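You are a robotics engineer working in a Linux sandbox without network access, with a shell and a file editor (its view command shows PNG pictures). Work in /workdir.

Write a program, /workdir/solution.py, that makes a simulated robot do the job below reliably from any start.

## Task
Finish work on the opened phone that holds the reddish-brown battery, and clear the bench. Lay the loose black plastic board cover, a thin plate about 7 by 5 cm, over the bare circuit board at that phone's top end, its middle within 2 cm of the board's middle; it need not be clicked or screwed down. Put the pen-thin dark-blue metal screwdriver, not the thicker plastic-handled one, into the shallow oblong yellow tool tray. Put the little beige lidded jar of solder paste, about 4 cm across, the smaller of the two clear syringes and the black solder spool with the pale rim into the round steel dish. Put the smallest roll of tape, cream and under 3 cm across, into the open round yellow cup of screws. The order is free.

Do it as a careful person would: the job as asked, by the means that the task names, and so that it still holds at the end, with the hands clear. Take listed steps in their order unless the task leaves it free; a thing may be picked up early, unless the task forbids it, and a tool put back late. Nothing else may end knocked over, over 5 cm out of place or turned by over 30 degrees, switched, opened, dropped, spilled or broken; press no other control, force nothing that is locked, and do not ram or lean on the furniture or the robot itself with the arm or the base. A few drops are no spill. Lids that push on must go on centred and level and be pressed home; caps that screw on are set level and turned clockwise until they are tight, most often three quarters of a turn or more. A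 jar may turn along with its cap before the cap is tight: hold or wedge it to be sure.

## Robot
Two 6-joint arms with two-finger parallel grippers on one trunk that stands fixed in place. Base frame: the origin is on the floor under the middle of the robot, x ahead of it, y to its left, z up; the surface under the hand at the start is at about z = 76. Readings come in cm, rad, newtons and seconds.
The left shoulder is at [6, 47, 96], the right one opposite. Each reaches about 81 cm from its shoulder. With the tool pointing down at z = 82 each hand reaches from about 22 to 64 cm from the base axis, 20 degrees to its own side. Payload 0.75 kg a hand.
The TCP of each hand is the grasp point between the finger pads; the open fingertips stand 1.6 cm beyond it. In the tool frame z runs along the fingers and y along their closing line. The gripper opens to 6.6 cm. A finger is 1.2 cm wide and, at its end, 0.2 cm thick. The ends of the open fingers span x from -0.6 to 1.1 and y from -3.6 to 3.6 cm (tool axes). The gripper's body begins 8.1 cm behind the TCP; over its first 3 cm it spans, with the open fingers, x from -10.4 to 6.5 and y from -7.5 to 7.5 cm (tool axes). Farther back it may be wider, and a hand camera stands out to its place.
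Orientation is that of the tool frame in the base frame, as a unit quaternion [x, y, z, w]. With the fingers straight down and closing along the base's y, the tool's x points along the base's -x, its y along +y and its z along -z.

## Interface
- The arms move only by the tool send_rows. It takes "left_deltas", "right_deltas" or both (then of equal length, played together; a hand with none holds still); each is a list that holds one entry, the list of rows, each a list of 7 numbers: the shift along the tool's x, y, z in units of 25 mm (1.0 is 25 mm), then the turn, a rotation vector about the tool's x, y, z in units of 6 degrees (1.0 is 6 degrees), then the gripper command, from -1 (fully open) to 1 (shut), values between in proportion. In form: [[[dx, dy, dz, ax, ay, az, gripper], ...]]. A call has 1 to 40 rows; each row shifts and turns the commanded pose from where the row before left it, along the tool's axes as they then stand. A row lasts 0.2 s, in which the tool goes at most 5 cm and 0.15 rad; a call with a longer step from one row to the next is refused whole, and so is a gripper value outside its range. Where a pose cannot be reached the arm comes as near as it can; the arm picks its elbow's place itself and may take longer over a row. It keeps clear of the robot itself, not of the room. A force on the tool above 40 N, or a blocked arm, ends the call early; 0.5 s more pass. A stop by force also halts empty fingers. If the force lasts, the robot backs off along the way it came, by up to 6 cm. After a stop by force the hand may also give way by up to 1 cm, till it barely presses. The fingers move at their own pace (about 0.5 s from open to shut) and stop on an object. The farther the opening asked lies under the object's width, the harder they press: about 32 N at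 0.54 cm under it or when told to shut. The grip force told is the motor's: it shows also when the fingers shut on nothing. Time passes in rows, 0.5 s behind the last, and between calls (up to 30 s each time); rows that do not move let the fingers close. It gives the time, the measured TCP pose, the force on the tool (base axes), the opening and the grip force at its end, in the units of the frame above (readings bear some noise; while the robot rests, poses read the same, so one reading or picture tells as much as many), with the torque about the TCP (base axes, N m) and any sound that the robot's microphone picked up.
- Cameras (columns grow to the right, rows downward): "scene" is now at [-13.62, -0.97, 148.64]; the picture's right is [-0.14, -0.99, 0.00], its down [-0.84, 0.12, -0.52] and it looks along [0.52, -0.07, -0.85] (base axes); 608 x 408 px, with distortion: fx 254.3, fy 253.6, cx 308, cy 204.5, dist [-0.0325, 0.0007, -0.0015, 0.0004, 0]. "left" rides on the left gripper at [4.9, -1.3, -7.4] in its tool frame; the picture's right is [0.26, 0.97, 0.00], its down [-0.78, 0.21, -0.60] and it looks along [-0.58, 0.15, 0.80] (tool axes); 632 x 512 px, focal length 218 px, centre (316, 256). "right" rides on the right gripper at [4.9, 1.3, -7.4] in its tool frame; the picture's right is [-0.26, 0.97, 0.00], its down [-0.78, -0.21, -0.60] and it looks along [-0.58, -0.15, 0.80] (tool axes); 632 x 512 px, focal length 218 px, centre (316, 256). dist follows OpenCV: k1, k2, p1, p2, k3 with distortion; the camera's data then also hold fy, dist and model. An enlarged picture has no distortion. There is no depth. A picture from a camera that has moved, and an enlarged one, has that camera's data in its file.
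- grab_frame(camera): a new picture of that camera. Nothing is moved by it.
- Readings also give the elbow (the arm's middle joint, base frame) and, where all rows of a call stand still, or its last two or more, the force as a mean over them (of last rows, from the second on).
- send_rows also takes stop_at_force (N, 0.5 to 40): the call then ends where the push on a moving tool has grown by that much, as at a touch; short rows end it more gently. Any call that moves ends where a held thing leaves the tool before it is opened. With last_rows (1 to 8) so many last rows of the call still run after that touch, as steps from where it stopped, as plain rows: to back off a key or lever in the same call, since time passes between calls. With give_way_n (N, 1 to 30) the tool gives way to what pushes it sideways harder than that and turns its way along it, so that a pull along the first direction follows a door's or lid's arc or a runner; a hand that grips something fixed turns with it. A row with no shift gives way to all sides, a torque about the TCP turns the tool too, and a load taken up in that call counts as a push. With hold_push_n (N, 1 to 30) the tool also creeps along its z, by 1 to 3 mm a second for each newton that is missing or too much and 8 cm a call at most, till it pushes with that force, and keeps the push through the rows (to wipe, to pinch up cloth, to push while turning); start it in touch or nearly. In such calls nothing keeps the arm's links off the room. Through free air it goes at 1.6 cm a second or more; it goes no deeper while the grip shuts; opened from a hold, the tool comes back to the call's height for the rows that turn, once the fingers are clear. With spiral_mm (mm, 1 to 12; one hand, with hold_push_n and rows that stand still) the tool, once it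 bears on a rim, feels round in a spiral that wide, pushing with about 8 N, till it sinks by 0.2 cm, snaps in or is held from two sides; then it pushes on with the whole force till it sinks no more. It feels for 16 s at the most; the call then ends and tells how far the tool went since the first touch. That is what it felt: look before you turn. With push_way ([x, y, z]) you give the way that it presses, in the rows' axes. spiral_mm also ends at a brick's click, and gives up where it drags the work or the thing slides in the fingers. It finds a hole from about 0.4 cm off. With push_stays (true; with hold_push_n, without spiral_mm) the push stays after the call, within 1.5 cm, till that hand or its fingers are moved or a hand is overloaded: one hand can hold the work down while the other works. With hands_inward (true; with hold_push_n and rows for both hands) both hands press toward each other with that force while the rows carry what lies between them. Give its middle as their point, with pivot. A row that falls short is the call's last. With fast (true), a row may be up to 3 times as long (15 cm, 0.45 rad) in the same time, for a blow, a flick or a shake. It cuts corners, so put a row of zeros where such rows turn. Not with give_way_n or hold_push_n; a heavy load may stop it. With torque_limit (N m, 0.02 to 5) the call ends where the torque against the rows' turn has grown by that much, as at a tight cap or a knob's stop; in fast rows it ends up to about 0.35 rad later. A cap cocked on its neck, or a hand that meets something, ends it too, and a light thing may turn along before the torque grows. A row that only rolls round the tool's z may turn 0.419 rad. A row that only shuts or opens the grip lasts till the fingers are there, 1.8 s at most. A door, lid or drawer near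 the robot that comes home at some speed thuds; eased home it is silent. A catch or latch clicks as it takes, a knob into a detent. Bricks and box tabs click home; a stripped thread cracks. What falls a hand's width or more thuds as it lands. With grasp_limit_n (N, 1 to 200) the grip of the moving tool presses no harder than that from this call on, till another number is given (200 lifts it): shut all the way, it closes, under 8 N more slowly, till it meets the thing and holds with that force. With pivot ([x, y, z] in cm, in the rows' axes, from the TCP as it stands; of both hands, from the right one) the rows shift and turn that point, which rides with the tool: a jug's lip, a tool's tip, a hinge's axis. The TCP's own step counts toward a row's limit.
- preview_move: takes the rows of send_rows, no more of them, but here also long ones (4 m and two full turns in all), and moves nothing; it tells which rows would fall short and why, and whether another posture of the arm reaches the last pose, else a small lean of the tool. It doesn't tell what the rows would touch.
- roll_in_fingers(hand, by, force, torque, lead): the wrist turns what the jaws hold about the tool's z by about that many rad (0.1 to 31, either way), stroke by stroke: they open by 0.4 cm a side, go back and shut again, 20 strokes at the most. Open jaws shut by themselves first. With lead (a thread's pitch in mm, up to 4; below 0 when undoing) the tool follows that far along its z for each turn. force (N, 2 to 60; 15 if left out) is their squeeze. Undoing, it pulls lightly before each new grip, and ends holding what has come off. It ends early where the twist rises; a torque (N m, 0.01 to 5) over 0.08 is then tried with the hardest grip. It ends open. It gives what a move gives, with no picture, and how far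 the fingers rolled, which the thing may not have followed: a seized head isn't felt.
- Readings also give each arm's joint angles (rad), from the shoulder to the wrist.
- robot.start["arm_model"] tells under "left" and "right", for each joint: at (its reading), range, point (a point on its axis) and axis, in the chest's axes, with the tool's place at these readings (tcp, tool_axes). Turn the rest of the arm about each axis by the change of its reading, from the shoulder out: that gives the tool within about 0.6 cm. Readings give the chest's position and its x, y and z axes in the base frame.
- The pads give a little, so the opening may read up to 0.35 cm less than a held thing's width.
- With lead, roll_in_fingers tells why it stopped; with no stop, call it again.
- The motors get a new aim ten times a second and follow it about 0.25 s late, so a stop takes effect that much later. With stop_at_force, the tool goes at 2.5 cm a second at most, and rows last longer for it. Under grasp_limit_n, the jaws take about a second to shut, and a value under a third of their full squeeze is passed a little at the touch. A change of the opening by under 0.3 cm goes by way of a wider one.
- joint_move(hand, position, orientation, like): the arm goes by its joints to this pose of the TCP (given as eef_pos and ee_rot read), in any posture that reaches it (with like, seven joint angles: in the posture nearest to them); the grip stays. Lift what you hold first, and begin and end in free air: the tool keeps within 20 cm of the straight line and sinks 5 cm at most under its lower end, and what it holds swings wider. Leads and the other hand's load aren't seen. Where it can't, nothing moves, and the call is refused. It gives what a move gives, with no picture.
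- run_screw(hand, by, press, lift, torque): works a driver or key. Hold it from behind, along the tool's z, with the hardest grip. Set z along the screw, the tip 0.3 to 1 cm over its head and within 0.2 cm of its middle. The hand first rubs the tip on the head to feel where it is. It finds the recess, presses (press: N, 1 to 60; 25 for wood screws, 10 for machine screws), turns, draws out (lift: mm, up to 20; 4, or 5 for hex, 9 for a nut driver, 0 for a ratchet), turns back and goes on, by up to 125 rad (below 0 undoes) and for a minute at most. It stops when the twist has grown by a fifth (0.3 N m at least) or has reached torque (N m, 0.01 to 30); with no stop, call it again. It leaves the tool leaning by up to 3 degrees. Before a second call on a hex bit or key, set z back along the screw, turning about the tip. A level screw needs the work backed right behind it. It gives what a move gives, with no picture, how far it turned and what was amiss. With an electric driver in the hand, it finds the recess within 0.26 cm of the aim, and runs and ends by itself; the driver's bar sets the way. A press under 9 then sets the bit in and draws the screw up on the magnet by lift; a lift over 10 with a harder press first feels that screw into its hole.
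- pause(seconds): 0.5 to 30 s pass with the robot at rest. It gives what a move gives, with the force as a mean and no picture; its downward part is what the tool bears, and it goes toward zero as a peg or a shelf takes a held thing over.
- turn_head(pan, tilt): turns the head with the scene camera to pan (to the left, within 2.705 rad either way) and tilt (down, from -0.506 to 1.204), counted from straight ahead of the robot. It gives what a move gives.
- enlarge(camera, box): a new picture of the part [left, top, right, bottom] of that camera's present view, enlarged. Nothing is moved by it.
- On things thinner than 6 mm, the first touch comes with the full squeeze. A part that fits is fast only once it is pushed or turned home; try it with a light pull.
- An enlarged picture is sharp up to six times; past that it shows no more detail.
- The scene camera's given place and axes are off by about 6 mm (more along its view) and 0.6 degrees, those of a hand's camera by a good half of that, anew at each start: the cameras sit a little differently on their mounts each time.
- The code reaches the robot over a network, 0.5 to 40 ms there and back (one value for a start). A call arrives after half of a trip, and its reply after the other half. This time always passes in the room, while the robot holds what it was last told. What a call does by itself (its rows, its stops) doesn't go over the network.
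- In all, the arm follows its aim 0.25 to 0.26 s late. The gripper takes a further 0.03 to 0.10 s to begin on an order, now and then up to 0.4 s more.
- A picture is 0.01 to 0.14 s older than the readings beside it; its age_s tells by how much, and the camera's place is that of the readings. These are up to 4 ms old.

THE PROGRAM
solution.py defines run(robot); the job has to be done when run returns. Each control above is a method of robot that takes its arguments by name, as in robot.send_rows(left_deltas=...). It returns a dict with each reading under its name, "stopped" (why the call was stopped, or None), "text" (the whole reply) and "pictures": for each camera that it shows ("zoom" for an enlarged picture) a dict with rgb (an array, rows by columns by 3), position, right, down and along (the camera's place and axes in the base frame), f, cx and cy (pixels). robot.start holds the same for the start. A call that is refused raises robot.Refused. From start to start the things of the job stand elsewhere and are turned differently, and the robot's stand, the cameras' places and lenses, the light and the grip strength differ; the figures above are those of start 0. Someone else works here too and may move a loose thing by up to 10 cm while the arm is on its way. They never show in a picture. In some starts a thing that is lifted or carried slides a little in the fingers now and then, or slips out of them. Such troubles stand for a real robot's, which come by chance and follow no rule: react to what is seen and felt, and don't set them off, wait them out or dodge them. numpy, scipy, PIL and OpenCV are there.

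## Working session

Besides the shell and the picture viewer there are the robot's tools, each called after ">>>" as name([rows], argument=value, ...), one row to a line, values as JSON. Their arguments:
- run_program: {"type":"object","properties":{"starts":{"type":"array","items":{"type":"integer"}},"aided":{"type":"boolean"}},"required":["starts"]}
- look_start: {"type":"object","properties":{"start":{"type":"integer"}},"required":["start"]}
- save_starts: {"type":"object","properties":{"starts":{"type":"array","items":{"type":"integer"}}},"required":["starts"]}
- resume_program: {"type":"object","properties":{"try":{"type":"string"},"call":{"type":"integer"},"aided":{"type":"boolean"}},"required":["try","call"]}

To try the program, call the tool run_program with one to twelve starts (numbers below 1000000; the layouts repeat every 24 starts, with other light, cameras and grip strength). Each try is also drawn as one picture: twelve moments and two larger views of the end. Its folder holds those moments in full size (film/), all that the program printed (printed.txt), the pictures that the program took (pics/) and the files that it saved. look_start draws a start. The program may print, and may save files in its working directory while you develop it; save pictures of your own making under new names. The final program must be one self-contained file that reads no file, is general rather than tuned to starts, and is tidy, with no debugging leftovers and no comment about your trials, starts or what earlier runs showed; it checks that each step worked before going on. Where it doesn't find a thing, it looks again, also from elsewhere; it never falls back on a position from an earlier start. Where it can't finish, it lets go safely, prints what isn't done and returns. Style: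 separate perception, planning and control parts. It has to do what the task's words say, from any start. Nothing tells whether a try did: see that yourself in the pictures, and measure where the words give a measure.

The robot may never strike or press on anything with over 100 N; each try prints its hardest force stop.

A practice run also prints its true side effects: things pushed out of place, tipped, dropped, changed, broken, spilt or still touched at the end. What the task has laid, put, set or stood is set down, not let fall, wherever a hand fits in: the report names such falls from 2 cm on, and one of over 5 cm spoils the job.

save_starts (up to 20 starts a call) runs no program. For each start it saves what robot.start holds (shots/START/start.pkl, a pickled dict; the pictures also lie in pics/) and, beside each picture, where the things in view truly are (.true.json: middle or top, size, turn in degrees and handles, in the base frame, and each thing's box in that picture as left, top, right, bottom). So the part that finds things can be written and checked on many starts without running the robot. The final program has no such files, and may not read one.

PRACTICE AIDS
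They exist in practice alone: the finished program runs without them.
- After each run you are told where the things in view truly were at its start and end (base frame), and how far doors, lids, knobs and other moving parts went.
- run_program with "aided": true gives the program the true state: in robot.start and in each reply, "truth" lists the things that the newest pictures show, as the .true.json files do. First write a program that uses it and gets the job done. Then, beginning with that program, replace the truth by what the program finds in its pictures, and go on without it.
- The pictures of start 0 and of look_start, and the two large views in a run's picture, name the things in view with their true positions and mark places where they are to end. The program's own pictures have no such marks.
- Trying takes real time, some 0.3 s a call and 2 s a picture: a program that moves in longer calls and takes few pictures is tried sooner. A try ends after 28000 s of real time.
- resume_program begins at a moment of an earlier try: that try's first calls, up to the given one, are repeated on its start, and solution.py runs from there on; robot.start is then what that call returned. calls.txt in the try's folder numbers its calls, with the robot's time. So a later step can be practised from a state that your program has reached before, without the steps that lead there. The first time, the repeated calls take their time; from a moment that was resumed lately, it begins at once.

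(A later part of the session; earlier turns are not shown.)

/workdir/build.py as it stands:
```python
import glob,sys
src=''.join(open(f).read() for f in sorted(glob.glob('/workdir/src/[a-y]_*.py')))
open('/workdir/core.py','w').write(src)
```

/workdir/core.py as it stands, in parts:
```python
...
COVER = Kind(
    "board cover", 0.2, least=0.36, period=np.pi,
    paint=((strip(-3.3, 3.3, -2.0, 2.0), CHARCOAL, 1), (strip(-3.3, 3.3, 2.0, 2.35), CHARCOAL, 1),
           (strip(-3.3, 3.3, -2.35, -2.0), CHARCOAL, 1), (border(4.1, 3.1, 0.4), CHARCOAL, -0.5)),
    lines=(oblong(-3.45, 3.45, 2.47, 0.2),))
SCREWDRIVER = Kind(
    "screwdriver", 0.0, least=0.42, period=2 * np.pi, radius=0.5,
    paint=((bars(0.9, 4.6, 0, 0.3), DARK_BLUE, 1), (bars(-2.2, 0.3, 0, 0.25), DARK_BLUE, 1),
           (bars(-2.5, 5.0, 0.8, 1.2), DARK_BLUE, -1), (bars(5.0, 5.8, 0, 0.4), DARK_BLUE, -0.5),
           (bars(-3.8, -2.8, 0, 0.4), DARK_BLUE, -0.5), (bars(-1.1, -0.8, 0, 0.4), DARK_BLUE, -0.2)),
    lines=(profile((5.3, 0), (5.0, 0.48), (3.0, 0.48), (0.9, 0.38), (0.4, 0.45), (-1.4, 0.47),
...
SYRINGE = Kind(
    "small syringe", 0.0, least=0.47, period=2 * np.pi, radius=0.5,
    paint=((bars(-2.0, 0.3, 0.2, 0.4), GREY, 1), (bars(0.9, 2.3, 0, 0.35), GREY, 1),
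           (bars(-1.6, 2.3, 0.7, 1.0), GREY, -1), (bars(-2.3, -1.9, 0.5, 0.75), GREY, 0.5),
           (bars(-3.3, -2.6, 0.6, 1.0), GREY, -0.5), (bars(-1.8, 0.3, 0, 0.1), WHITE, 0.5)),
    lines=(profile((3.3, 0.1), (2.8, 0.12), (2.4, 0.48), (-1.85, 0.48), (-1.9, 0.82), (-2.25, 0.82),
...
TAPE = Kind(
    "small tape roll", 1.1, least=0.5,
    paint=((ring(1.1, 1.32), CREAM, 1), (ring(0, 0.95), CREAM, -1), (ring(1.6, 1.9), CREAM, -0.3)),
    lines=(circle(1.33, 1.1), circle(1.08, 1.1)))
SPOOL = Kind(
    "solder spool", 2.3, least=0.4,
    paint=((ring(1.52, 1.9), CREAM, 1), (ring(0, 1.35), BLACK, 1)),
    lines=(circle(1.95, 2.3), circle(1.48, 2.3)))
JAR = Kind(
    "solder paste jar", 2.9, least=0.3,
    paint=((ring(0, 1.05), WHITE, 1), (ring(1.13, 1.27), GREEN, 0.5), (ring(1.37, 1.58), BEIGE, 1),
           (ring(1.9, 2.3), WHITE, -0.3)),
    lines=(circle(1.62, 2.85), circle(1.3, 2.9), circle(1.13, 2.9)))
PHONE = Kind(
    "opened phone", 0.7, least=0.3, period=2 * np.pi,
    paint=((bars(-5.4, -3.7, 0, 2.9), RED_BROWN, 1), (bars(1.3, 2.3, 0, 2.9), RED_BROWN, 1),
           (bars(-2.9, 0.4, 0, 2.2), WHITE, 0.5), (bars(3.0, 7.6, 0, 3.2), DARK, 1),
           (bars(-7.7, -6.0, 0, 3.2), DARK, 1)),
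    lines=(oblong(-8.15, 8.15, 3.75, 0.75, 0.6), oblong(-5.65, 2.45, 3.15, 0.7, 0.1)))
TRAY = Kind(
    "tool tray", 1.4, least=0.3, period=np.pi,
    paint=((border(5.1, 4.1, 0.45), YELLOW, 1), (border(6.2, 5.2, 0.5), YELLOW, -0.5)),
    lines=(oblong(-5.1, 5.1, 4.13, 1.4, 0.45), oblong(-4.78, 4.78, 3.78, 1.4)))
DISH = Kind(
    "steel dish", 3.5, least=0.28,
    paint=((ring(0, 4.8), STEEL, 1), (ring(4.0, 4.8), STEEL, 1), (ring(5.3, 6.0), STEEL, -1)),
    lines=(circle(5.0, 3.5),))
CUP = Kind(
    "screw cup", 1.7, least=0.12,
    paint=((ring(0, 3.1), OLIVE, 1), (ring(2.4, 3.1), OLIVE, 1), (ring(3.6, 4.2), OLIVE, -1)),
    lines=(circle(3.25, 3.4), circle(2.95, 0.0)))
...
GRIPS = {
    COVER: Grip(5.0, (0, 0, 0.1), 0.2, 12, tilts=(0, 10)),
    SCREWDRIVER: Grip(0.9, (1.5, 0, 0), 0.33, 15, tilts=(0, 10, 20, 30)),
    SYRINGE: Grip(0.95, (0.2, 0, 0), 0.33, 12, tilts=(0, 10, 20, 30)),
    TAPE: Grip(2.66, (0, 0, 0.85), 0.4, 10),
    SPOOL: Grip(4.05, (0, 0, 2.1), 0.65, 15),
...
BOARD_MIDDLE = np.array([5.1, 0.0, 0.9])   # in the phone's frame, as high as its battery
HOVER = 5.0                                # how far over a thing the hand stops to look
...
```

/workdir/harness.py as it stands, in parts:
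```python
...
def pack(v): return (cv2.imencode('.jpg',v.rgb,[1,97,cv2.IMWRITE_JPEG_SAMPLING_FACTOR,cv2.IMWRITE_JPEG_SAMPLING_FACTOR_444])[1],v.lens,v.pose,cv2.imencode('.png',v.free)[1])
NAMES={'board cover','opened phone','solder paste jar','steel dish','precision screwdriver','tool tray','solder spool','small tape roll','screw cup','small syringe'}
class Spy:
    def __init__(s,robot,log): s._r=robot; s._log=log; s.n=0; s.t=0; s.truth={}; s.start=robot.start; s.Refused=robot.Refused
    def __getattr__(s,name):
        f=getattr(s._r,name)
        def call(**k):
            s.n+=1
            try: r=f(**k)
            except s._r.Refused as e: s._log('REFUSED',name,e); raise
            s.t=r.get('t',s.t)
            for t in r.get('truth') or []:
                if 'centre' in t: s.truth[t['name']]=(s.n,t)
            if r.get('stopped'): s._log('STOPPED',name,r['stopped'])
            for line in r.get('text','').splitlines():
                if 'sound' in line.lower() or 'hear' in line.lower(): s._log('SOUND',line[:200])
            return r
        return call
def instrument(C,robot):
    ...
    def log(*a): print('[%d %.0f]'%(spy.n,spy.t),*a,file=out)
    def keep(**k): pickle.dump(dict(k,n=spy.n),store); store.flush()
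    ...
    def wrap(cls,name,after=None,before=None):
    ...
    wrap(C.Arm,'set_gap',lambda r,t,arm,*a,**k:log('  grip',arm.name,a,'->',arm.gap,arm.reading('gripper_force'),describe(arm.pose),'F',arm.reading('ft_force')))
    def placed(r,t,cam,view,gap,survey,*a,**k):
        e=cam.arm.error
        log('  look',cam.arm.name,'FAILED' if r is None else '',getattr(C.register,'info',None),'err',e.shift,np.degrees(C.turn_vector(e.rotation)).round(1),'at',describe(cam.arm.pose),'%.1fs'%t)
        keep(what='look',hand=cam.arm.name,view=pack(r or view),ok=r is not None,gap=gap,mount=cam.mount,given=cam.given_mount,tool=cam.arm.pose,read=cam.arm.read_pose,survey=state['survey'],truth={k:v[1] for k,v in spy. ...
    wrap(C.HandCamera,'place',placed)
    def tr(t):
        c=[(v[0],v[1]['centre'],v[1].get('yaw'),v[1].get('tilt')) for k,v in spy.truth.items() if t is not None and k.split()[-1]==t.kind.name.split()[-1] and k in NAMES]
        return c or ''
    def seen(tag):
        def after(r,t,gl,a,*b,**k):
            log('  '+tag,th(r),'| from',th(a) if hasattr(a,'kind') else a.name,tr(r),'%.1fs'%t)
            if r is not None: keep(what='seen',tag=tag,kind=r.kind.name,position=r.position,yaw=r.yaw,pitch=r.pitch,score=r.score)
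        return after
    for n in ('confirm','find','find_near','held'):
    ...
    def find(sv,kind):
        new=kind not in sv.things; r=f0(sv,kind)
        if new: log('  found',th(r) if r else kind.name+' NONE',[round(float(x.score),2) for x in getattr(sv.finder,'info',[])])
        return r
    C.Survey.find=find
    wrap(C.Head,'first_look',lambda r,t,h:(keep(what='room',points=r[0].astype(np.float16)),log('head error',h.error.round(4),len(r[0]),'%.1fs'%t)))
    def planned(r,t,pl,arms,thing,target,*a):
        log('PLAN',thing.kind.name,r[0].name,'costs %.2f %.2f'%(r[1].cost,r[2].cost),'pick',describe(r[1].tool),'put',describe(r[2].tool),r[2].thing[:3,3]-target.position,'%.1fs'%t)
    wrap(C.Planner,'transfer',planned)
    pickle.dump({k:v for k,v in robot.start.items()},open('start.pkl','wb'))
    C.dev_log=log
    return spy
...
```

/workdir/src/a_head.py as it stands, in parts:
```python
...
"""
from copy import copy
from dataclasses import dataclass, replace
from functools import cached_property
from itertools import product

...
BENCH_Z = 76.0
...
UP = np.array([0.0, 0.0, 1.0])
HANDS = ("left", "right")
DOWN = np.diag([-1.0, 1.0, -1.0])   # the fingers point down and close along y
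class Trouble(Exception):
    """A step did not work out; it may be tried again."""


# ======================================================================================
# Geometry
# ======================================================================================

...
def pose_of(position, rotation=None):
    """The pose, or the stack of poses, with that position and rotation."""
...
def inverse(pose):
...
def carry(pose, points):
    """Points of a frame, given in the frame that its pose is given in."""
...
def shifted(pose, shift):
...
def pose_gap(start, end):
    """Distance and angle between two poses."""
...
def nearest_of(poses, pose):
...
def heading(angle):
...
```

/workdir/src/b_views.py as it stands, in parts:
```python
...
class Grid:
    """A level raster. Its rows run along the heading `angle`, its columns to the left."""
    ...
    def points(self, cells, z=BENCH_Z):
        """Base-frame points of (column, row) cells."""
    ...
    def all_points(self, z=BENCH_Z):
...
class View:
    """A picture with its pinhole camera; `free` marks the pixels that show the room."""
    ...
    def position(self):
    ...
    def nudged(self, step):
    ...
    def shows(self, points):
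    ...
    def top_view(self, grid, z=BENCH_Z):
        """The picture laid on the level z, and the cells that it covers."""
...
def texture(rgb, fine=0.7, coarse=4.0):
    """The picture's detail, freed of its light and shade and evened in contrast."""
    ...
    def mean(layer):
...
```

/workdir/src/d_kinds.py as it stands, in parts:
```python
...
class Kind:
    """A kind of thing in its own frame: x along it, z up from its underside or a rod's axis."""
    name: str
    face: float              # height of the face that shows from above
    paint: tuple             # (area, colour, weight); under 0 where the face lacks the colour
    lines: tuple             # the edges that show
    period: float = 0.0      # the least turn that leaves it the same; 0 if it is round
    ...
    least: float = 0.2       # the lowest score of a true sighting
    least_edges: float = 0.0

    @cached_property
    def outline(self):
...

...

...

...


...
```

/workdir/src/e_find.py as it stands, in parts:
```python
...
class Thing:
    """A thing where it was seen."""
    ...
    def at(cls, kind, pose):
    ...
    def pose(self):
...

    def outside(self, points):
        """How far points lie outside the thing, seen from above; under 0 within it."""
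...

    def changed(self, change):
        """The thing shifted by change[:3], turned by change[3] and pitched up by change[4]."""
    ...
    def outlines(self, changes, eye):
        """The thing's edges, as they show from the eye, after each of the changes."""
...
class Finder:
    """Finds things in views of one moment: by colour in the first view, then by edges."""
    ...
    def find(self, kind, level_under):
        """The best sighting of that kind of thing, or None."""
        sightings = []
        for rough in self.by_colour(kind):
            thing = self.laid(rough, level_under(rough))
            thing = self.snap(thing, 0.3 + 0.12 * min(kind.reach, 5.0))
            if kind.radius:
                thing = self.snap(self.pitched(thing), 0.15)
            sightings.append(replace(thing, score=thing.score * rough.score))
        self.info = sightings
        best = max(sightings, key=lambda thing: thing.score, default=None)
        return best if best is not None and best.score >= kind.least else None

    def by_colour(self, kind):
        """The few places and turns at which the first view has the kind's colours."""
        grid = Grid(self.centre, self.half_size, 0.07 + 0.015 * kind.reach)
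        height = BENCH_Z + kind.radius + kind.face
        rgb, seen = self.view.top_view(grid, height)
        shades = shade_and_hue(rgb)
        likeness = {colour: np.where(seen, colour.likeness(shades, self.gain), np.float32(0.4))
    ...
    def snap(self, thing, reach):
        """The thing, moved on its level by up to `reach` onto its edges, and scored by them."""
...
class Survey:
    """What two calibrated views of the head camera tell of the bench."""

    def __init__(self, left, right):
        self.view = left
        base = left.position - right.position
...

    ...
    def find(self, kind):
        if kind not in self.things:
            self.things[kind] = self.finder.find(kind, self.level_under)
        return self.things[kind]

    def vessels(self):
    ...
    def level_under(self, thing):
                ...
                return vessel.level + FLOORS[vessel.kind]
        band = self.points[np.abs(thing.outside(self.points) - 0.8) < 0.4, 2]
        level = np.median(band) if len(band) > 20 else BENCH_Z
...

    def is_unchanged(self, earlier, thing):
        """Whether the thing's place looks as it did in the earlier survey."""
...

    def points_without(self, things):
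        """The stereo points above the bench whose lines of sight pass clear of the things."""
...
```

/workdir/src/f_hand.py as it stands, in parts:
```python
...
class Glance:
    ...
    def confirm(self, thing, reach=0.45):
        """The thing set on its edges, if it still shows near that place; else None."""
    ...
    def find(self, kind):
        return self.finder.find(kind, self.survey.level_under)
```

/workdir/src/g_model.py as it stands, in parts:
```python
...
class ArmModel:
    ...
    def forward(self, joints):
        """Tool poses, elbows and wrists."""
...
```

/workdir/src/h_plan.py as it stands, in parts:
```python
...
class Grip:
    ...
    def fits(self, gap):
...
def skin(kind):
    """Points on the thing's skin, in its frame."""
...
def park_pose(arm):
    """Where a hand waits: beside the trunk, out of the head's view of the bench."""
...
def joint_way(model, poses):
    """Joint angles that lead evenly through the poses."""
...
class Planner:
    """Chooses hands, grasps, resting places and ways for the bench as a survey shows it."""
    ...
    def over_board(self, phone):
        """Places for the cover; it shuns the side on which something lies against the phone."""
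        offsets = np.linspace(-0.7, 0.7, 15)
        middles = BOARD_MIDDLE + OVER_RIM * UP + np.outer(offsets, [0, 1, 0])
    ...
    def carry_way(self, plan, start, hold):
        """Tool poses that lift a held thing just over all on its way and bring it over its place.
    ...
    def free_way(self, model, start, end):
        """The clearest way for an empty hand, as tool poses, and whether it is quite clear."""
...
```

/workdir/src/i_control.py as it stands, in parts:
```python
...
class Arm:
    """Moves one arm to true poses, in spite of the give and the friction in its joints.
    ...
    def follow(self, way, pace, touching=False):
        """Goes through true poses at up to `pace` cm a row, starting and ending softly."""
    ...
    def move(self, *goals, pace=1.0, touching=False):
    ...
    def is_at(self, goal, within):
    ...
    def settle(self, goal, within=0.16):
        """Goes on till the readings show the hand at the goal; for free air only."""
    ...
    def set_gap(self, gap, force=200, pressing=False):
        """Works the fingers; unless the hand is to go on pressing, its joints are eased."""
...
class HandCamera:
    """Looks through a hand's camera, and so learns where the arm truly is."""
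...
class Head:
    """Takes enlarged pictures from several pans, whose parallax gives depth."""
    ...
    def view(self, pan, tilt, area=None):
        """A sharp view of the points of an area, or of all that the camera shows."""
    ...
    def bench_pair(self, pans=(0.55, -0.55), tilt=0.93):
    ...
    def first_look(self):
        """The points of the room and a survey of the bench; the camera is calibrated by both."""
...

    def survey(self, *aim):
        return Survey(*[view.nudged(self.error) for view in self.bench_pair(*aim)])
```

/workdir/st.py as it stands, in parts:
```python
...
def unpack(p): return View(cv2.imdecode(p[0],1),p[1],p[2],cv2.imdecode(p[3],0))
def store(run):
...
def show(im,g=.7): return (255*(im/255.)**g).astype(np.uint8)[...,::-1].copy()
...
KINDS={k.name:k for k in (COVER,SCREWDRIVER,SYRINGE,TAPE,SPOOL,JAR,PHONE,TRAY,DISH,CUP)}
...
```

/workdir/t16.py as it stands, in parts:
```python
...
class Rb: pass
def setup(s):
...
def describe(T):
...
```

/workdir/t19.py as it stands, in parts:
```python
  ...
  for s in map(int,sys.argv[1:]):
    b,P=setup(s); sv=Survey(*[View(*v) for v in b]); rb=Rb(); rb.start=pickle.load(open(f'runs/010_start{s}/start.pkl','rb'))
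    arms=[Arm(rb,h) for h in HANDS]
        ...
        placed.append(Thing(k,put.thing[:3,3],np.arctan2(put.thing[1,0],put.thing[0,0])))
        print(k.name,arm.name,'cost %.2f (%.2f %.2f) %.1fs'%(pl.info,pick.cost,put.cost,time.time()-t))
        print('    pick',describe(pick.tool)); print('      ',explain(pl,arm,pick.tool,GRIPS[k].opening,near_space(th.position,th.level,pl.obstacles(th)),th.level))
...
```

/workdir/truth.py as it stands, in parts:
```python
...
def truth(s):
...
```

```bash
cd /workdir && cat > src/j_job.py <<'E'
# ======================================================================================
# Control: bringing one thing to its place
# ======================================================================================

FREE_PACE, CARRY_PACE, SLOW_PACE = 3.0, 1.5, 0.6


class Transfer:
    """One try at carrying out a plan.

    `missed` lists the sightings by the head that a hand's camera has failed to confirm.
    """

    def __init__(self, plan, planner, camera, missed):
        self.plan, self.planner, self.camera, self.missed = plan, planner, camera, missed
        self.arm, self.kind = plan.arm, plan.thing.kind
        self.grip = GRIPS[self.kind]
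        self.hold = None      # the thing's pose in the tool frame, once it is held
        self.left = None      # the thing, where it was let go or lost

    def run(self):
        self.approach()
        try:
            way = self.pick_up()
            try:
                self.arm.follow(way, CARRY_PACE)
                self.set_down(way[-1])
            except Trouble:
                self.put_back(way)
                raise
        finally:
            self.withdraw()

    def look(self):
        load = None if self.hold is None else carry(self.hold, skin(self.kind))
        return self.camera.look(self.planner.survey, load)

    def checked(self, glance, thing):
        """The thing as the glance shows it; the head's word counts if it has said so twice."""
        seen = glance.confirm(thing)
        if seen is None and not any(thing.is_near(other, 0.5) for other in self.missed):
            self.missed.append(thing)
            raise Trouble(f"the {thing.kind.name} is no longer where it was")
        return seen or thing

    def holds(self):
        return self.grip.fits(self.arm.gap)

    def approach(self):
        hover = shifted(self.plan.pick.tool, HOVER * UP)
        way, clear = self.planner.free_way(self.arm.model, self.arm.pose, hover)
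        if not clear:
            raise Trouble(f"the {self.arm.name} hand has no clear way to the {self.kind.name}")
        self.arm.set_gap(self.grip.opening)
        self.arm.follow(way, FREE_PACE)

    def pick_up(self):
        """Grips the thing; gives the way along which to carry it."""
        arm, thing, flat = self.arm, self.plan.thing, self.kind is COVER
        seen = self.checked(self.look(), thing)
        correction = seen.pose @ inverse(thing.pose)
        goal = correction @ self.plan.pick.tool
        near = shifted(goal, 1.5 * UP)
        arm.move(shifted(goal, 3.5 * UP), near)
        self.checked(self.look(), seen)
        arm.settle(near)
        arm.move(shifted(goal, -0.15 * flat * UP), pace=SLOW_PACE, touching=True)
        if not flat and arm.pose[2, 3] > goal[2, 3] + 0.2:
            arm.move(goal, touching=True)
        arm.set_gap(0, self.grip.force, pressing=flat)
        hold = inverse(arm.pose) @ correction @ self.plan.pick.thing
        hold[1, 3] = 0
        way = self.planner.carry_way(self.plan, arm.pose, hold) if self.holds() else None
        if way is None:
            arm.set_gap(self.grip.opening)
            raise Trouble(f"the fingers got no good hold of the {self.kind.name}")
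        self.hold = hold
        return way

    def set_down(self, hover):
        arm = self.arm
        self.checked(self.look(), self.plan.target)
        if not self.holds():
            raise Trouble(f"the {self.kind.name} slipped out of the fingers")
        goal = self.plan.put.thing @ inverse(self.hold)
        arm.settle(shifted(goal, (hover[2, 3] - goal[2, 3]) * UP))
        arm.move(shifted(goal, 0.1 * UP), pace=SLOW_PACE, touching=True)
        self.let_go()

    def let_go(self):
        self.left = Thing.at(self.kind, self.arm.pose @ self.hold)
        self.hold = None
        self.arm.set_gap(self.grip.release)

    def put_back(self, way):
        """Brings a thing that is still held back to where it lay, and lets go."""
        for _ in range(2):
            with suppress(Trouble):
                if self.hold is not None:
                    self.arm.set_gap(0, self.grip.force)
                if self.hold is not None and self.holds():
                    back = way[nearest_of(way, self.arm.pose)::-1]
                    self.arm.follow([self.arm.pose, *back], SLOW_PACE, touching=True)
                break
        if self.hold is not None:
            self.let_go()

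    def withdraw(self):
        with suppress(Trouble):
            self.arm.move(shifted(self.arm.pose, HOVER * UP))
            self.look()


# ======================================================================================
# The job
# ======================================================================================

# The syringe may lean on the spool, and the screwdriver may lie against the tape.
TARGETS = {COVER: PHONE, SCREWDRIVER: TRAY, TAPE: CUP, SYRINGE: DISH, SPOOL: DISH, JAR: DISH}
MOST_TRIES = 6
# From where the head and the hands look for a thing that the usual survey doesn't show.
OTHER_AIMS = (((0.0, -0.85), 0.85), ((0.85, 0.0), 1.0))
LOOKOUTS = ((31, 9), (42, 9))


def is_placed(thing, target):
    if target.kind is PHONE:
        return np.linalg.norm((thing.position - carry(target.pose, BOARD_MIDDLE))[:2]) < 1.5
    return target.outside(carry(thing.pose, skin(thing.kind))).max() < 0.6


class Job:
    """Works through the things, and judges by a new survey after each try what is left to do."""

    def __init__(self, robot):
        self.head = Head(robot)
        self.arms = [Arm(robot, name) for name in HANDS]
        self.cameras = {arm: HandCamera(robot, arm) for arm in self.arms}
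        self.room = self.survey = self.planner = None
        self.tries = dict.fromkeys(TARGETS, 0)
        self.troubles = {}
        self.shunned = {kind: [] for kind in TARGETS}   # tool poses whose grasp has failed
        self.missed = []
        self.let_go = {}   # things that were let go in their targets, each with its target then

    def begin(self):
        for arm in self.arms:
            joints = joint_way(arm.model, [arm.pose, park_pose(arm)])
            arm.follow(arm.model.forward(joints)[0], FREE_PACE)
        self.room, self.survey = self.head.first_look()

    def park(self):
        for arm in self.arms * 3:
            if not arm.is_at(park_pose(arm), 5.0):
                with suppress(Trouble):
                    way, _ = self.planner.free_way(arm.model, arm.pose, park_pose(arm))
                    arm.follow(way, FREE_PACE)

    def whereabouts(self, kind):
        """The thing as the survey shows it, or else where it went out of sight in its target."""
        seen, target = self.survey.find(kind), self.survey.find(TARGETS[kind])
        if seen is not None or kind not in self.let_go:
            return seen
        thing, target_then = self.let_go[kind]
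        shift = (target or target_then).position - target_then.position
        return replace(thing, position=thing.position + shift)

    def is_done(self, kind):
        thing, target = self.whereabouts(kind), self.survey.find(TARGETS[kind])
        if target is None and kind in self.let_go:
            target = self.let_go[kind][1]
        return thing is not None and target is not None and is_placed(thing, target)

    def sightings(self, kind):
        """What the survey, then other views of the head, then the hands' cameras show of a thing."""
        yield self.survey.find(kind)
        for aim in OTHER_AIMS:
            yield self.head.survey(self.survey.first, *aim).find(kind)
        for arm, (x, y) in product(self.arms, LOOKOUTS):
            lookout = pose_of((x, y * np.sign(arm.model.shoulder[1]), BENCH_Z + 16), DOWN)
            way, clear = self.planner.free_way(arm.model, arm.pose, lookout)
            if clear:
                arm.follow(way, FREE_PACE)
                seen = self.cameras[arm].look(self.survey).find(kind)
                self.park()
                yield seen

    def search(self, kind):
        seen = next(filter(None, self.sightings(kind)), None)
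        if seen is None:
            raise Lost(f"the {kind.name} is nowhere to be seen")
        self.survey.things[kind] = seen
        return seen

    def attempt(self, kind):
        self.planner = Planner(self.survey, self.room)
        thing, target = self.search(kind), self.search(TARGETS[kind])
        if is_placed(thing, target):
            self.let_go[kind] = thing, target
            return
        self.let_go.pop(kind, None)
        self.planner = Planner(self.survey, self.room)
        others = [self.whereabouts(other) for other in TARGETS if other is not kind]
        contents = [other for other in others if other and target.outside(other.position) < 0]
        plan = self.planner.plan(self.arms, thing, target, contents, self.shunned[kind])
        transfer = Transfer(plan, self.planner, self.cameras[plan.arm], self.missed)
        try:
            transfer.run()
        finally:
            if transfer.left is None:
                self.shunned[kind].append(plan.pick.tool)
            elif is_placed(transfer.left, target):
                self.let_go[kind] = transfer.left, target

    def next_kind(self):
        return next((kind for kind in TARGETS
                     if self.tries[kind] < MOST_TRIES and not self.is_done(kind)), None)

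    def work(self):
        self.begin()
        while kind := self.next_kind():
            self.tries[kind] += 1
            try:
                self.attempt(kind)
            except Trouble as trouble:
                self.troubles[kind] = trouble
                self.tries[kind] += 2 * isinstance(trouble, Lost)
            self.park()
            self.survey = self.head.survey(self.survey.first)

    def report(self):
        undone = [kind for kind in TARGETS if self.survey is None or not self.is_done(kind)]
        for kind in undone:
            why = self.troubles.get(kind, "it was not seen in its place")
            print(f"Not done: the {kind.name} to the {TARGETS[kind].name} ({why}).")
        if not undone:
            print("All six things are in their places.")


def run(robot):
    job = Job(robot)
    try:
        job.work()
    except Trouble as trouble:
        print(f"The work had to end: {trouble}.")
    job.report()
E
python3 - <<'E'
def sub(path, old, new, count=1):
    path='/workdir/src/'+path
    s=open(path).read(); assert old in s,(path,old); open(path,'w').write(s.replace(old,new,count))
sub('a_head.py','from copy import copy','from contextlib import suppress\nfrom copy import copy')
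sub('a_head.py','''    """A step did not work out; it may be tried again."""
''','''    """A step did not work out; it may be tried again."""


class Lost(Trouble):
    """No view shows a thing."""
''')
sub('e_find.py','''    def outside(self, points):''','''    def is_near(self, other, within):
        return self.kind is other.kind and np.linalg.norm(self.position - other.position) < within

    def outside(self, points):''')
sub('e_find.py','''        """The best sighting of that kind of thing, or None."""''','''        """The sightings of that kind of thing, the best one first."""''')
sub('e_find.py','''        best = max(sightings, key=lambda thing: thing.score, default=None)
        return best if best is not None and best.score >= kind.least else None''','''        return sorted((thing for thing in sightings if thing.score >= kind.least),
                      key=lambda thing: -thing.score)''')
sub('e_find.py','''    def __init__(self, left, right):
        self.view = left''','''    def __init__(self, left, right, first=None):
        self.view, self.first = left, first or self''')
sub('e_find.py','''        if kind not in self.things:
            self.things[kind] = self.finder.find(kind, self.level_under)
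        return self.things[kind]
''','''        """The best sighting of that kind of thing, or None."""
        if kind not in self.things:
            sightings = self.finder.find(kind, self.level_under)
            self.things[kind] = next(filterfalse(self.is_lookalike, sightings), None)
        return self.things[kind]

    def is_lookalike(self, thing):
        """Whether it lay there already when the first survey showed the true thing elsewhere."""
        true = None if self.first is self else self.first.find(thing.kind)
        if true is None or true.is_near(thing, 1.0):
            return False
        grid = Grid(thing.position, [thing.kind.reach + 1] * 2, 0.1)
        inside = thing.outside(grid.all_points()) < 0.2
        z = thing.position[2] + thing.kind.face
        now, then = (texture(survey.view.top_view(grid, z)[0], 1.5, 8.0)[inside]
                     for survey in (self, self.first))
        return np.corrcoef(now, then)[0, 1] > 0.8
''')
s=open('/workdir/src/e_find.py').read()
a=s.index('    def is_unchanged'); b=s.index('    def points_without')
open('/workdir/src/e_find.py','w').write(s[:a]+s[b:])
sub('a_head.py','from itertools import product','from itertools import filterfalse, product')
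sub('e_find.py','''        band = self.points[''','''        phone = self.find(PHONE)
        if phone is not None and phone.outside(thing.position) < -1.0:
            return phone.level + PHONE.face
        band = self.points[''')
sub('f_hand.py','''        return self.finder.find(kind, self.survey.level_under)''','''        return next(iter(self.finder.find(kind, self.survey.level_under)), None)''')
sub('i_control.py','''    def survey(self, *aim):
        return Survey(*[view.nudged(self.error) for view in self.bench_pair(*aim)])''','''    def survey(self, first, *aim):
        """A later survey than the first one."""
        return Survey(*[view.nudged(self.error) for view in self.bench_pair(*aim)], first)''')
E
python3 build.py && python3 -c "import core"
cat > t22.py <<'E'
from t16 import *
from t19 import explain
for s in map(int,sys.argv[1:]):
    b,P=setup(s); sv=Survey(*[View(*v) for v in b]); rb=Rb(); rb.start=pickle.load(open(f'runs/010_start{s}/start.pkl','rb'))
    arms=[Arm(rb,h) for h in HANDS]
    pl=Planner(sv,P); print('start',s); placed=[]
    for k,d in TARGETS.items():
        th,tg=sv.find(k),sv.find(d); t=time.time(); con=[o for o in placed if tg.outside(o.position)<0]
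        try: p=pl.plan(arms,th,tg,con,[])
        except Trouble as e: print(e); continue
        placed.append(Thing.at(k,p.put.thing)); m=p.arm.model
        print(k.name,p.arm.name,'(%.2f %.2f) %.1fs'%(p.pick.cost,p.put.cost,time.time()-t),'pick',describe(p.pick.tool),'put',describe(p.put.tool),(inverse(tg.pose)@p.put.thing)[:3,3].round(1),is_placed(th,tg),is_placed(placed[-1],tg),
              pl.free_way(m,park_pose(p.arm),shifted(p.pick.tool,5*UP))[1],pl.free_way(m,shifted(p.put.tool,5*UP),park_pose(p.arm))[1])
E
python3 t22.py 2 8 27
```

```text
start 2
board cover left (0.00 0.74) 1.5s pick [30.   3.6 77.4] tilt 0 toward 0, x-heading 90 put [42.4  6.9 78.6] tilt 0 toward 0, x-heading 55 [ 5.1 -0.7  1.2] False True True True
screwdriver right (0.49 0.17) 4.5s pick [42.2 -0.7 77.7] tilt 9 toward 68, x-heading 158 put [43.2 -7.5 78.6] tilt 0 toward 0, x-heading -143 [0.  0.  1.4] False True True True
small tape roll left (0.52 0.86) 5.0s pick [35.6  0.7 77.7] tilt 26 toward -23, x-heading -23 put [41.1 23.5 79.7] tilt 27 toward 60, x-heading 60 [0.3 0.6 2. ] False True True True
small syringe right (0.52 0.21) 3.7s pick [50.2 -0.1 78.7] tilt 26 toward 51, x-heading -177 put [29.1 -7.4 77.9] tilt 9 toward -67, x-heading -157 [ 0.9 -2.1  0.7] False True True True
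solder spool right (1.09 0.78) 2.0s pick [54.8  0.2 79. ] tilt 33 toward 48, x-heading -131 put [26.2 -5.5 79.2] tilt 32 toward 156, x-heading -23 [-1.8  0.3  0.2] False True True True
solder paste jar right (0.30 0.30) 1.3s pick [26.5 12.  79.4] tilt 19 toward 72, x-heading -108 put [29.9 -4.5 79.6] tilt 19 toward 24, x-heading -156 [2.1 1.2 0.2] False True True True
start 8
board cover right (1.12 1.83) 1.1s pick [29.9 -1.  77.5] tilt 10 toward 90, x-heading -89 put [42.6  2.2 78.7] tilt 10 toward 55, x-heading -124 [ 5.1 -0.7  1.2] False True True True
screwdriver right (0.14 0.10) 2.7s pick [42.1 -5.5 77.8] tilt 0 toward -22, x-heading 157 put [ 43.2 -12.5  78.5] tilt 0 toward 0, x-heading -143 [0.  0.  1.2] False True True True
small tape roll left (0.61 1.96) 3.2s pick [36.1 -4.5 78. ] tilt 33 toward -35, x-heading 144 put [41.4 18.8 80. ] tilt 32 toward 24, x-heading -156 [0.6 0.3 2. ] False True True True
small syringe right (0.15 0.21) 2.5s pick [50.  -5.  78.8] tilt 21 toward 30, x-heading -178 put [ 29.6 -12.7  77.9] tilt 9 toward -67, x-heading -157 [ 0.9 -2.1  0.7] False True True True
solder spool right (0.53 0.57) 1.3s pick [54.8 -4.8 79.1] tilt 27 toward 60, x-heading -120 put [ 26.6 -10.8  79.2] tilt 26 toward 156, x-heading -23 [-1.8  0.3  0.2] False True True True
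solder paste jar right (0.09 0.36) 1.0s pick [26.6  7.1 79.4] tilt 10 toward 60, x-heading -120 put [30.5 -9.8 79.5] tilt 9 toward 24, x-heading -156 [2.1 1.2 0.2] False True True True
start 27
board cover right (0.50 0.68) 1.4s pick [29.9 -5.9 77.5] tilt 10 toward 90, x-heading -89 put [42.4 -2.8 78.7] tilt 10 toward 54, x-heading -125 [ 5.1 -0.7  1.2] False True True True
screwdriver right (0.02 0.10) 3.5s pick [ 42.1 -10.4  77.8] tilt 0 toward -22, x-heading 157 put [ 43.1 -17.5  78.3] tilt 0 toward 0, x-heading -143 [0.  0.  1.1] False True True True
small tape roll right (0.70 2.80) 4.6s pick [35.9 -9.4 78. ] tilt 39 toward -35, x-heading 144 put [40.8 13.3 80. ] tilt 39 toward 60, x-heading -119 [0. 0. 2.] False True True True
small syringe right (0.02 0.21) 2.6s pick [49.9 -9.7 78.9] tilt 19 toward 3, x-heading -176 put [ 28.4 -17.1  77.9] tilt 9 toward -67, x-heading -157 [ 0.9 -2.1  0.7] False True True True
solder spool right (0.38 0.36) 1.9s pick [54.8 -9.6 79.1] tilt 20 toward 60, x-heading -120 put [ 25.3 -15.1  79.2] tilt 19 toward 156, x-heading -23 [-1.8  0.3  0.2] False True True True
solder paste jar right (0.03 0.41) 1.0s pick [26.5  2.2 79.4] tilt 10 toward 60, x-heading -120 put [ 29.4 -14.1  79.5] tilt 9 toward 24, x-heading -156 [2.1 1.2 0.2] False True True True
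```

```bash
cd /workdir && sed -i 's/offsets = np.linspace(-0.7, 0.7, 15)/offsets = np.linspace(-0.5, 0.5, 11)/' src/h_plan.py && python3 - <<'E'
s=open('/workdir/harness.py').read()
a=s.index('    def placed('); b=s.index('    def tr(t)')
s=s[:a]+'''    def looked(r,t,cam,survey,load=None):
        arm=cam.arm; fixed=bool(cam.fixes) and cam.fixes[-1] is not state.get(arm.name); state[arm.name]=cam.fixes[-1]
        res=C.pose_gap(cam.fixes[-1][1],arm.model.forward(cam.fixes[-1][0])[0]); jump=C.pose_gap(state['before'],arm.pose)
        log('  look',arm.name,'' if fixed else 'PREDICTED',getattr(C.register,'info',None),'jump %.2f %.1f res %.2f %.1f'%(jump[0],np.degrees(jump[1]),res[0],np.degrees(res[1])),'at',describe(arm.pose),'%.1fs'%t)
        T={k:v[1] for k,v in spy.truth.items() if v[0]==spy.n}; tf=state.get('transfer'); hold=None if tf is None else tf.hold
        if hold is not None and TRUE[tf.kind.name] in T:
            x=T[TRUE[tf.kind.name]]; log('  inhand true',C.carry(C.inverse(arm.pose),x['centre']).round(2),'expected',C.carry(hold,MID[tf.kind.name]).round(2),x.get('yaw'),x.get('tilt'))
        keep(what='look',hand=arm.name,view=pack(r.whole),free=cv2.imencode('.png',r.view.free)[1],ok=fixed,gap=arm.gap,mount=cam.mount,tool=arm.pose,survey=state['survey'],truth=T,hold=hold,kind=tf and tf.kind.name)
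    wrap(C.HandCamera,'look',looked,lambda cam,*a,**k:state.update(before=cam.arm.pose))
    wrap(C.Transfer,'run',None,lambda tf:state.update(transfer=tf))
    wrap(C.Job,'attempt',None,lambda j,k:log('ATTEMPT',k.name,j.tries[k]))
    wrap(C.Job,'report',lambda r,t,j:(log('TRIES',[v for v in j.tries.values()],[(k.name,str(v)) for k,v in j.troubles.items()]),print([v for v in j.tries.values()])))
'''+s[b:]
s=s.replace("class Spy:","""TRUE={n:n for n in NAMES}; TRUE['screwdriver']='precision screwdriver'
MID={'board cover':[0,0,.1],'screwdriver':[0,0,0],'small syringe':[0.8,0,0],'small tape roll':[0,0,.55],'solder spool':[0,0,1.15],'solder paste jar':[0,0,1.45]}
class Spy:""")
s=s.replace("""keep(what='seen',tag=tag,kind=r.kind.name,position=r.position,yaw=r.yaw,pitch=r.pitch,score=r.score)""","""keep(what='seen',tag=tag,kind=r.kind.name,position=r.position,yaw=r.yaw,pitch=r.pitch,score=r.score)
            elif hasattr(a,'kind'): keep(what='seen',tag='missed',kind=a.kind.name,position=a.position,yaw=a.yaw,pitch=a.pitch,score=0)""")
a=s.index('    def planned('); b=s.index("    pickle.dump({k:v")
s=s[:a]+'''    def planned(r,t,pl,*a):
        log('PLAN',r.thing.kind.name,r.arm.name,'costs %.2f %.2f'%(r.pick.cost,r.put.cost),'pick',describe(r.pick.tool),'put',describe(r.put.tool),r.put.thing[:3,3]-r.target.position,'%.1fs'%t)
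    wrap(C.Planner,'plan',planned)
'''+s[b:]
s=s.replace("log('  found',th(r)","log('  found'+('' if sv is not sv.first else '1'),th(r)")
open('/workdir/harness.py','w').write(s)
E
cat > solution.py <<'E'
import sys
sys.path.insert(0,'/workdir')
import harness
def run(robot):
    harness.run(robot)
E
cat > t23.py <<'E'
from st import *
# confirm scores: true vs displaced, for stored looks
rng=np.random.default_rng(0)
L,s=store('011_start0'); last=None
for e in L:
    if e['what']=='look': last=e
    if e['what']=='seen':
        k=KINDS[e['kind']]; th=Thing(k,e['position'],e['yaw'],e['pitch']); v=unpack(last['view'])
        F=Finder([v],np.ones(3),(0,0),(1,1)); sc=F.snap(th,0.45).score
        f=[F.snap(th.changed(np.r_[rng.uniform(1.2,5)*heading(rng.uniform(0,7)),0,0]),0.45).score for _ in range(40)]
        print(k.name,'%.2f'%sc,'false',np.percentile(f,[50,90,100]).round(2),'shown %.2f'%v.shows(th.outlines(np.zeros((1,5)),v.position)[0].mean(1)).mean())
E
python3 t23.py
```

```text
board cover 0.59 false [0.15 0.2  0.22] shown 1.00
opened phone 0.42 false [0.18 0.25 0.28] shown 0.77
screwdriver 0.65 false [0.2  0.37 0.45] shown 1.00
tool tray 0.63 false [0.21 0.36 0.42] shown 0.73
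small tape roll 0.87 false [0.12 0.18 0.36] shown 1.00
screw cup 0.32 false [0.17 0.22 0.31] shown 0.88
small syringe 0.73 false [0.22 0.31 0.46] shown 0.41
steel dish 0.81 false [0.11 0.21 0.25] shown 0.62
solder spool 0.86 false [0.16 0.23 0.27] shown 1.00
solder paste jar 0.72 false [0.13 0.17 0.36] shown 1.00
steel dish 0.54 false [0.16 0.19 0.22] shown 0.89
```

```bash
cd /workdir && python3 - <<'E'
import re
s=open('src/d_kinds.py').read()
for name,v in {'board cover':.33,'screwdriver':.48,'small syringe':.48,'small tape roll':.5,'solder spool':.45,'solder paste jar':.42,'opened phone':.3,'tool tray':.43,'steel dish':.33,'screw cup':.24}.items():
    s,n=re.subn(r'("%s", [\d.]+, least=[\d.]+,)'%name,r'\1 least_edges=%s,'%v,s); assert n==1,name
s=s.replace("    least_edges: float = 0.0\n","    least_edges: float = 0.3   # the same for its edges alone, in a hand's view\n")
open('src/d_kinds.py','w').write(s)
E
python3 build.py
```

```text
(no output)
```

>>> run_program(starts=[0,1,2,3], aided=true)

```text
start 0: the program ran to its end; ended at 598 s after 296 calls; force stops 0; side effects: none; picture: runs/013_start0/film.png
truly, at the start (base frame, cm): board cover middle [30.0, 4.0, 76.1], turned -90.0 degrees; opened phone middle [38.8, 10.8, 76.4], turned -125.0 degrees; solder paste jar middle [26.5, 12.0, 77.4], turned -90.0 degrees; steel dish middle [27.8, -6.1, 77.8], turned -167.0 degrees; precision screwdriver middle [40.2, 0.4, 76.5], turned 68.0 degrees; tool tray middle [41.8, -8.6, 76.7], turned -90.0 degrees; solder spool middle [54.6, 0.9, 77.5], turned -90.0 degrees; small tape roll middle [36.4, 0.3, 76.5], turned -89.0 degrees; screw cup middle [41.2, 23.7, 77.7], turned -90.0 degrees; earbud middle [37.0, 29.8, 104.9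], turned -92.0 degrees; neckband pod middle [33.1, 31.0, 102.9], turned 138.0 degrees; earbud wire middle [36.9, 30.0, 110.2]; charging cable middle [40.8, 34.0, 104.4]; phone plug middle [45.5, 31.3, 91.8], turned 116.0 degrees; charging cable middle [47.1, 32.2, 107.0]; charging cable middle [47.9, 33.1, 104.8]
truly, at the end (base frame, cm): board cover middle [42.5, 7.5, 77.0], turned -125.0 degrees; opened phone middle [38.8, 10.8, 76.4], turned -125.0 degrees; solder paste jar middle [26.0, -7.5, 77.8], turned -102.0 degrees; steel dish middle [27.9, -5.7, 77.8], turned -169.0 degrees; precision screwdriver middle [41.8, -8.6, 77.2], turned 127.0 degrees; tool tray middle [41.8, -8.6, 76.7], turned -90.0 degrees; small syringe middle [30.2, -5.9, 76.8], turned -20.0 degrees; solder spool middle [27.0, -3.8, 77.9], turned -32.0 degrees; small tape roll middle [42.0, 24.2, 77.1], turned -27.0 degrees; screw cup middle [41.2, 23.7, 77.7], turned -90.0 degrees; neckband pod middle [33.1, 31.0, 102.9], turned 138.0 degrees; earbud middle [37.0, 29.8, 104.9], turned -92.0 degrees; earbud wire middle [36.9, 30.0, 110.2]; neckband earphones middle [34.2, 30.7, 118.6]; neckband pod middle [36.8, 30.0, 117.2], turned -180.0 degrees; iron cord middle [26.2, -21.4, 75.6]
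truly, parts that move: heat dial turns from -110 (shut) to 110 (open) degrees: -110 at the start, -110 to -110 on the way, -110 at the end; right bench drawer slides from 0 (shut) to 277 (open) mm: 0 at the start, 0 to 0 on the way, 0 at the end; syringe plunger slides from 0 (shut) to 25 (open) mm: -0 at the start, -0 to 0.1 on the way, 0.1 at the end; phone power key slides from 0 (shut) to 1 (open) mm: -0 at the start, -0 to -0 on the way, -0 at the end
All six things are in their places.
[4, 1, 1, 2, 1, 1]

start 1: the program ran to its end; ended at 542 s after 272 calls; force stops 0; side effects: none; picture: runs/013_start1/film.png
truly, at the start (base frame, cm): board cover middle [30.0, 4.0, 76.1], turned -90.0 degrees; opened phone middle [38.8, 10.8, 76.4], turned -125.0 degrees; solder paste jar middle [26.5, 12.0, 77.4], turned -90.0 degrees; steel dish middle [28.0, -8.9, 77.8], turned -173.0 degrees; precision screwdriver middle [40.2, 0.4, 76.5], turned 68.0 degrees; tool tray middle [41.8, -8.6, 76.7], turned -90.0 degrees; small syringe middle [50.8, 0.3, 77.5], turned -88.0 degrees; solder spool middle [54.6, 0.9, 77.5], turned -90.0 degrees; small tape roll middle [36.4, 0.3, 76.5], turned -89.0 degrees; screw cup middle [41.2, 23.7, 77.7], turned -90.0 degrees; earbud middle [37.0, 29.8, 104.9], turned -92.0 degrees; neckband pod middle [33.1, 31.0, 102.9], turned 138.0 degrees; neckband pod middle [36.8, 30.0, 117.2], turned -180.0 degrees; neckband earphones middle [34.2, 30.7, 118.6]; charging cable middle [40.8, 34.0, 104.4]; lid middle [39.2, -15.7, 80.5], turned 75.0 degrees
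truly, at the end (base frame, cm): board cover middle [42.8, 7.3, 76.8], turned -121.0 degrees; opened phone middle [38.8, 10.8, 76.4], turned -125.0 degrees; solder paste jar middle [29.9, -8.1, 77.8], turned -138.0 degrees; steel dish middle [27.6, -9.1, 77.8], turned -174.0 degrees; precision screwdriver middle [41.7, -8.7, 77.2], turned 127.0 degrees; tool tray middle [41.8, -8.6, 76.7], turned -90.0 degrees; small syringe middle [29.0, -11.0, 76.9], turned -64.0 degrees; solder spool middle [25.5, -8.9, 77.9], turned 17.0 degrees; small tape roll middle [40.9, 23.3, 76.9], turned -55.0 degrees; screw cup middle [41.2, 23.7, 77.7], turned -90.0 degrees; neckband pod middle [33.1, 31.0, 102.9], turned 138.0 degrees; iron cord middle [26.2, -21.4, 75.6]; soldering iron middle [31.2, -38.4, 78.6], turned -110.0 degrees; syringe plunger middle [27.7, -11.6, 77.0], slid to 0.0 (shut 0.0, open 2.5); charging cable middle [40.8, 34.0, 104.4]; phone plug middle [31.2, 29.6, 76.3], turned 2.0 degrees
truly, parts that move: station power switch turns from 12 (shut) to -12 (open) degrees: 12 at the start, 12 to 12 on the way, 12 at the end; heat dial turns from -110 (shut) to 110 (open) degrees: -110 at the start, -110 to -110 on the way, -110 at the end; right bench drawer slides from 0 (shut) to 277 (open) mm: 0 at the start, 0 to 0 on the way, 0 at the end; syringe plunger slides from 0 (shut) to 25 (open) mm: -0 at the start, -0 to -0 on the way, 0 at the end
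All six things are in their places.
[2, 1, 3, 1, 1, 1]

start 2: the program ran to its end; ended at 816 s after 380 calls; force stops 0; side effects: none; picture: runs/013_start2/film.png
truly, at the start (base frame, cm): board cover middle [30.0, 4.0, 76.1], turned -90.0 degrees; opened phone middle [38.8, 10.8, 76.4], turned -125.0 degrees; solder paste jar middle [26.5, 12.0, 77.4], turned -90.0 degrees; steel dish middle [27.8, -5.7, 77.8], turned 94.0 degrees; precision screwdriver middle [40.2, 0.4, 76.5], turned 68.0 degrees; tool tray middle [41.8, -8.6, 76.7], turned -90.0 degrees; small syringe middle [50.8, 0.3, 77.5], turned -88.0 degrees; solder spool middle [54.6, 0.9, 77.5], turned -90.0 degrees; small tape roll middle [36.4, 0.3, 76.5], turned -89.0 degrees; screw cup middle [41.2, 23.7, 77.7], turned -90.0 degrees; earbud middle [37.0, 29.8, 104.9], turned -92.0 degrees; neckband pod middle [33.1, 31.0, 102.9], turned 138.0 degrees; earbud wire middle [36.9, 30.0, 110.2]; neckband pod middle [36.8, 30.0, 117.2], turned -180.0 degrees; charging cable middle [40.8, 34.0, 104.4]; neckband earphones middle [34.2, 30.7, 118.6]
truly, at the end (base frame, cm): board cover middle [42.9, 7.6, 76.8], turned -125.0 degrees; opened phone middle [38.8, 10.8, 76.4], turned -125.0 degrees; solder paste jar middle [27.0, -7.1, 77.9], turned -101.0 degrees; steel dish middle [28.4, -5.1, 77.8], turned 94.0 degrees; precision screwdriver middle [41.3, -9.0, 77.3], turned 126.0 degrees; tool tray middle [41.8, -8.6, 76.7], turned -90.0 degrees; small syringe middle [27.9, -2.9, 76.8], turned -56.0 degrees; solder spool middle [30.3, -4.6, 77.9], turned -139.0 degrees; small tape roll middle [41.8, 23.3, 77.1], turned 1.0 degrees; screw cup middle [41.2, 23.7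, 77.7], turned -90.0 degrees; neckband pod middle [33.1, 31.0, 102.9], turned 138.0 degrees; earbud middle [37.0, 29.8, 104.9], turned -92.0 degrees; neckband earphones middle [34.2, 30.7, 118.6]; iron cord middle [26.2, -21.4, 75.6]; soldering iron middle [31.2, -38.4, 78.6], turned -110.0 degrees; charging cable middle [40.8, 34.0, 104.4]
truly, parts that move: right bench drawer slides from 0 (shut) to 277 (open) mm: 0 at the start, 0 to 0 on the way, 0 at the end; syringe plunger slides from 0 (shut) to 25 (open) mm: -0 at the start, -0 to -0 on the way, 0 at the end
All six things are in their places.
[4, 1, 5, 1, 1, 1]

start 3: the program ran to its end; ended at 448 s after 225 calls; force stops 0; side effects: none; picture: runs/013_start3/film.png
truly, at the start (base frame, cm): board cover middle [30.0, -6.0, 76.1], turned -90.0 degrees; opened phone middle [38.8, 0.8, 76.4], turned -125.0 degrees; solder paste jar middle [26.5, 2.0, 77.4], turned -90.0 degrees; steel dish middle [27.2, -15.4, 77.8], turned 0.0 degrees; precision screwdriver middle [40.2, -9.6, 76.5], turned 68.0 degrees; tool tray middle [41.8, -18.6, 76.7], turned -90.0 degrees; small syringe middle [50.7, -9.7, 77.5], turned -88.0 degrees; solder spool middle [54.6, -9.1, 77.5], turned -90.0 degrees; small tape roll middle [36.4, -9.7, 76.5], turned -89.0 degrees; screw cup middle [41.2, 13.7, 77.7], turned -90.0 degrees; neckband pod middle [33.1, 21.0, 102.9], turned 138.0 degrees; earbud middle [37.0, 19.8, 104.9], turned -92.0 degrees; charging cable middle [40.8, 24.0, 104.4]; neckband pod middle [36.8, 20.0, 117.2], turned -180.0 degrees; neckband earphones middle [34.2, 20.7, 118.6]; phone plug middle [45.5, 21.3, 91.8], turned 116.0 degrees
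truly, at the end (base frame, cm): board cover middle [42.7, -2.6, 76.8], turned -126.0 degrees; opened phone middle [38.8, 0.8, 76.4], turned -125.0 degrees; solder paste jar middle [28.9, -14.3, 77.8], turned -126.0 degrees; steel dish middle [26.7, -15.5, 77.8], turned 3.0 degrees; precision screwdriver middle [41.6, -18.8, 77.2], turned -52.0 degrees; tool tray middle [41.8, -18.6, 76.7], turned -90.0 degrees; small syringe middle [28.1, -17.4, 76.8], turned -64.0 degrees; solder spool middle [24.8, -15.3, 77.9], turned 17.0 degrees; small tape roll middle [41.1, 14.1, 77.1], turned 7.0 degrees; screw cup middle [41.1, 13.7, 77.7], turned -90.0 degrees; neckband pod middle [33.1, 21.0, 102.9], turned 138.0 degrees; earbud middle [37.0, 19.8, 104.9], turned -92.0 degrees; neckband earphones middle [34.2, 20.7, 118.6]; earbud wire middle [36.9, 20.0, 110.2]; iron cord middle [26.2, -31.4, 75.6]; syringe plunger middle [26.9, -18.0, 76.9], slid to 0.0 (shut 0.0, open 2.5)
truly, parts that move: heat dial turns from -110 (shut) to 110 (open) degrees: -110 at the start, -110 to -110 on the way, -110 at the end; tweezer leg turns from 0 (shut) to 2 (open) degrees: -0 at the start, -0 to -0 on the way, -0 at the end; tweezer leg turns from 0 (shut) to 2 (open) degrees: -0 at the start, -0 to -0 on the way, -0 at the end; tweezer leg turns from 0 (shut) to 2 (open) degrees: -0 at the start, -0 to -0 on the way, -0 at the end; right bench drawer slides from 0 (shut) to 277 (open) mm: 0 at the start, 0 to 0 on the way, 0 at the end; syringe plunger slides from 0 (shut) to 25 (open) mm: -0 at the start, -0 to -0 on the way, 0 at the end
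All six things are in their places.
[1, 2, 1, 1, 1, 1]
```

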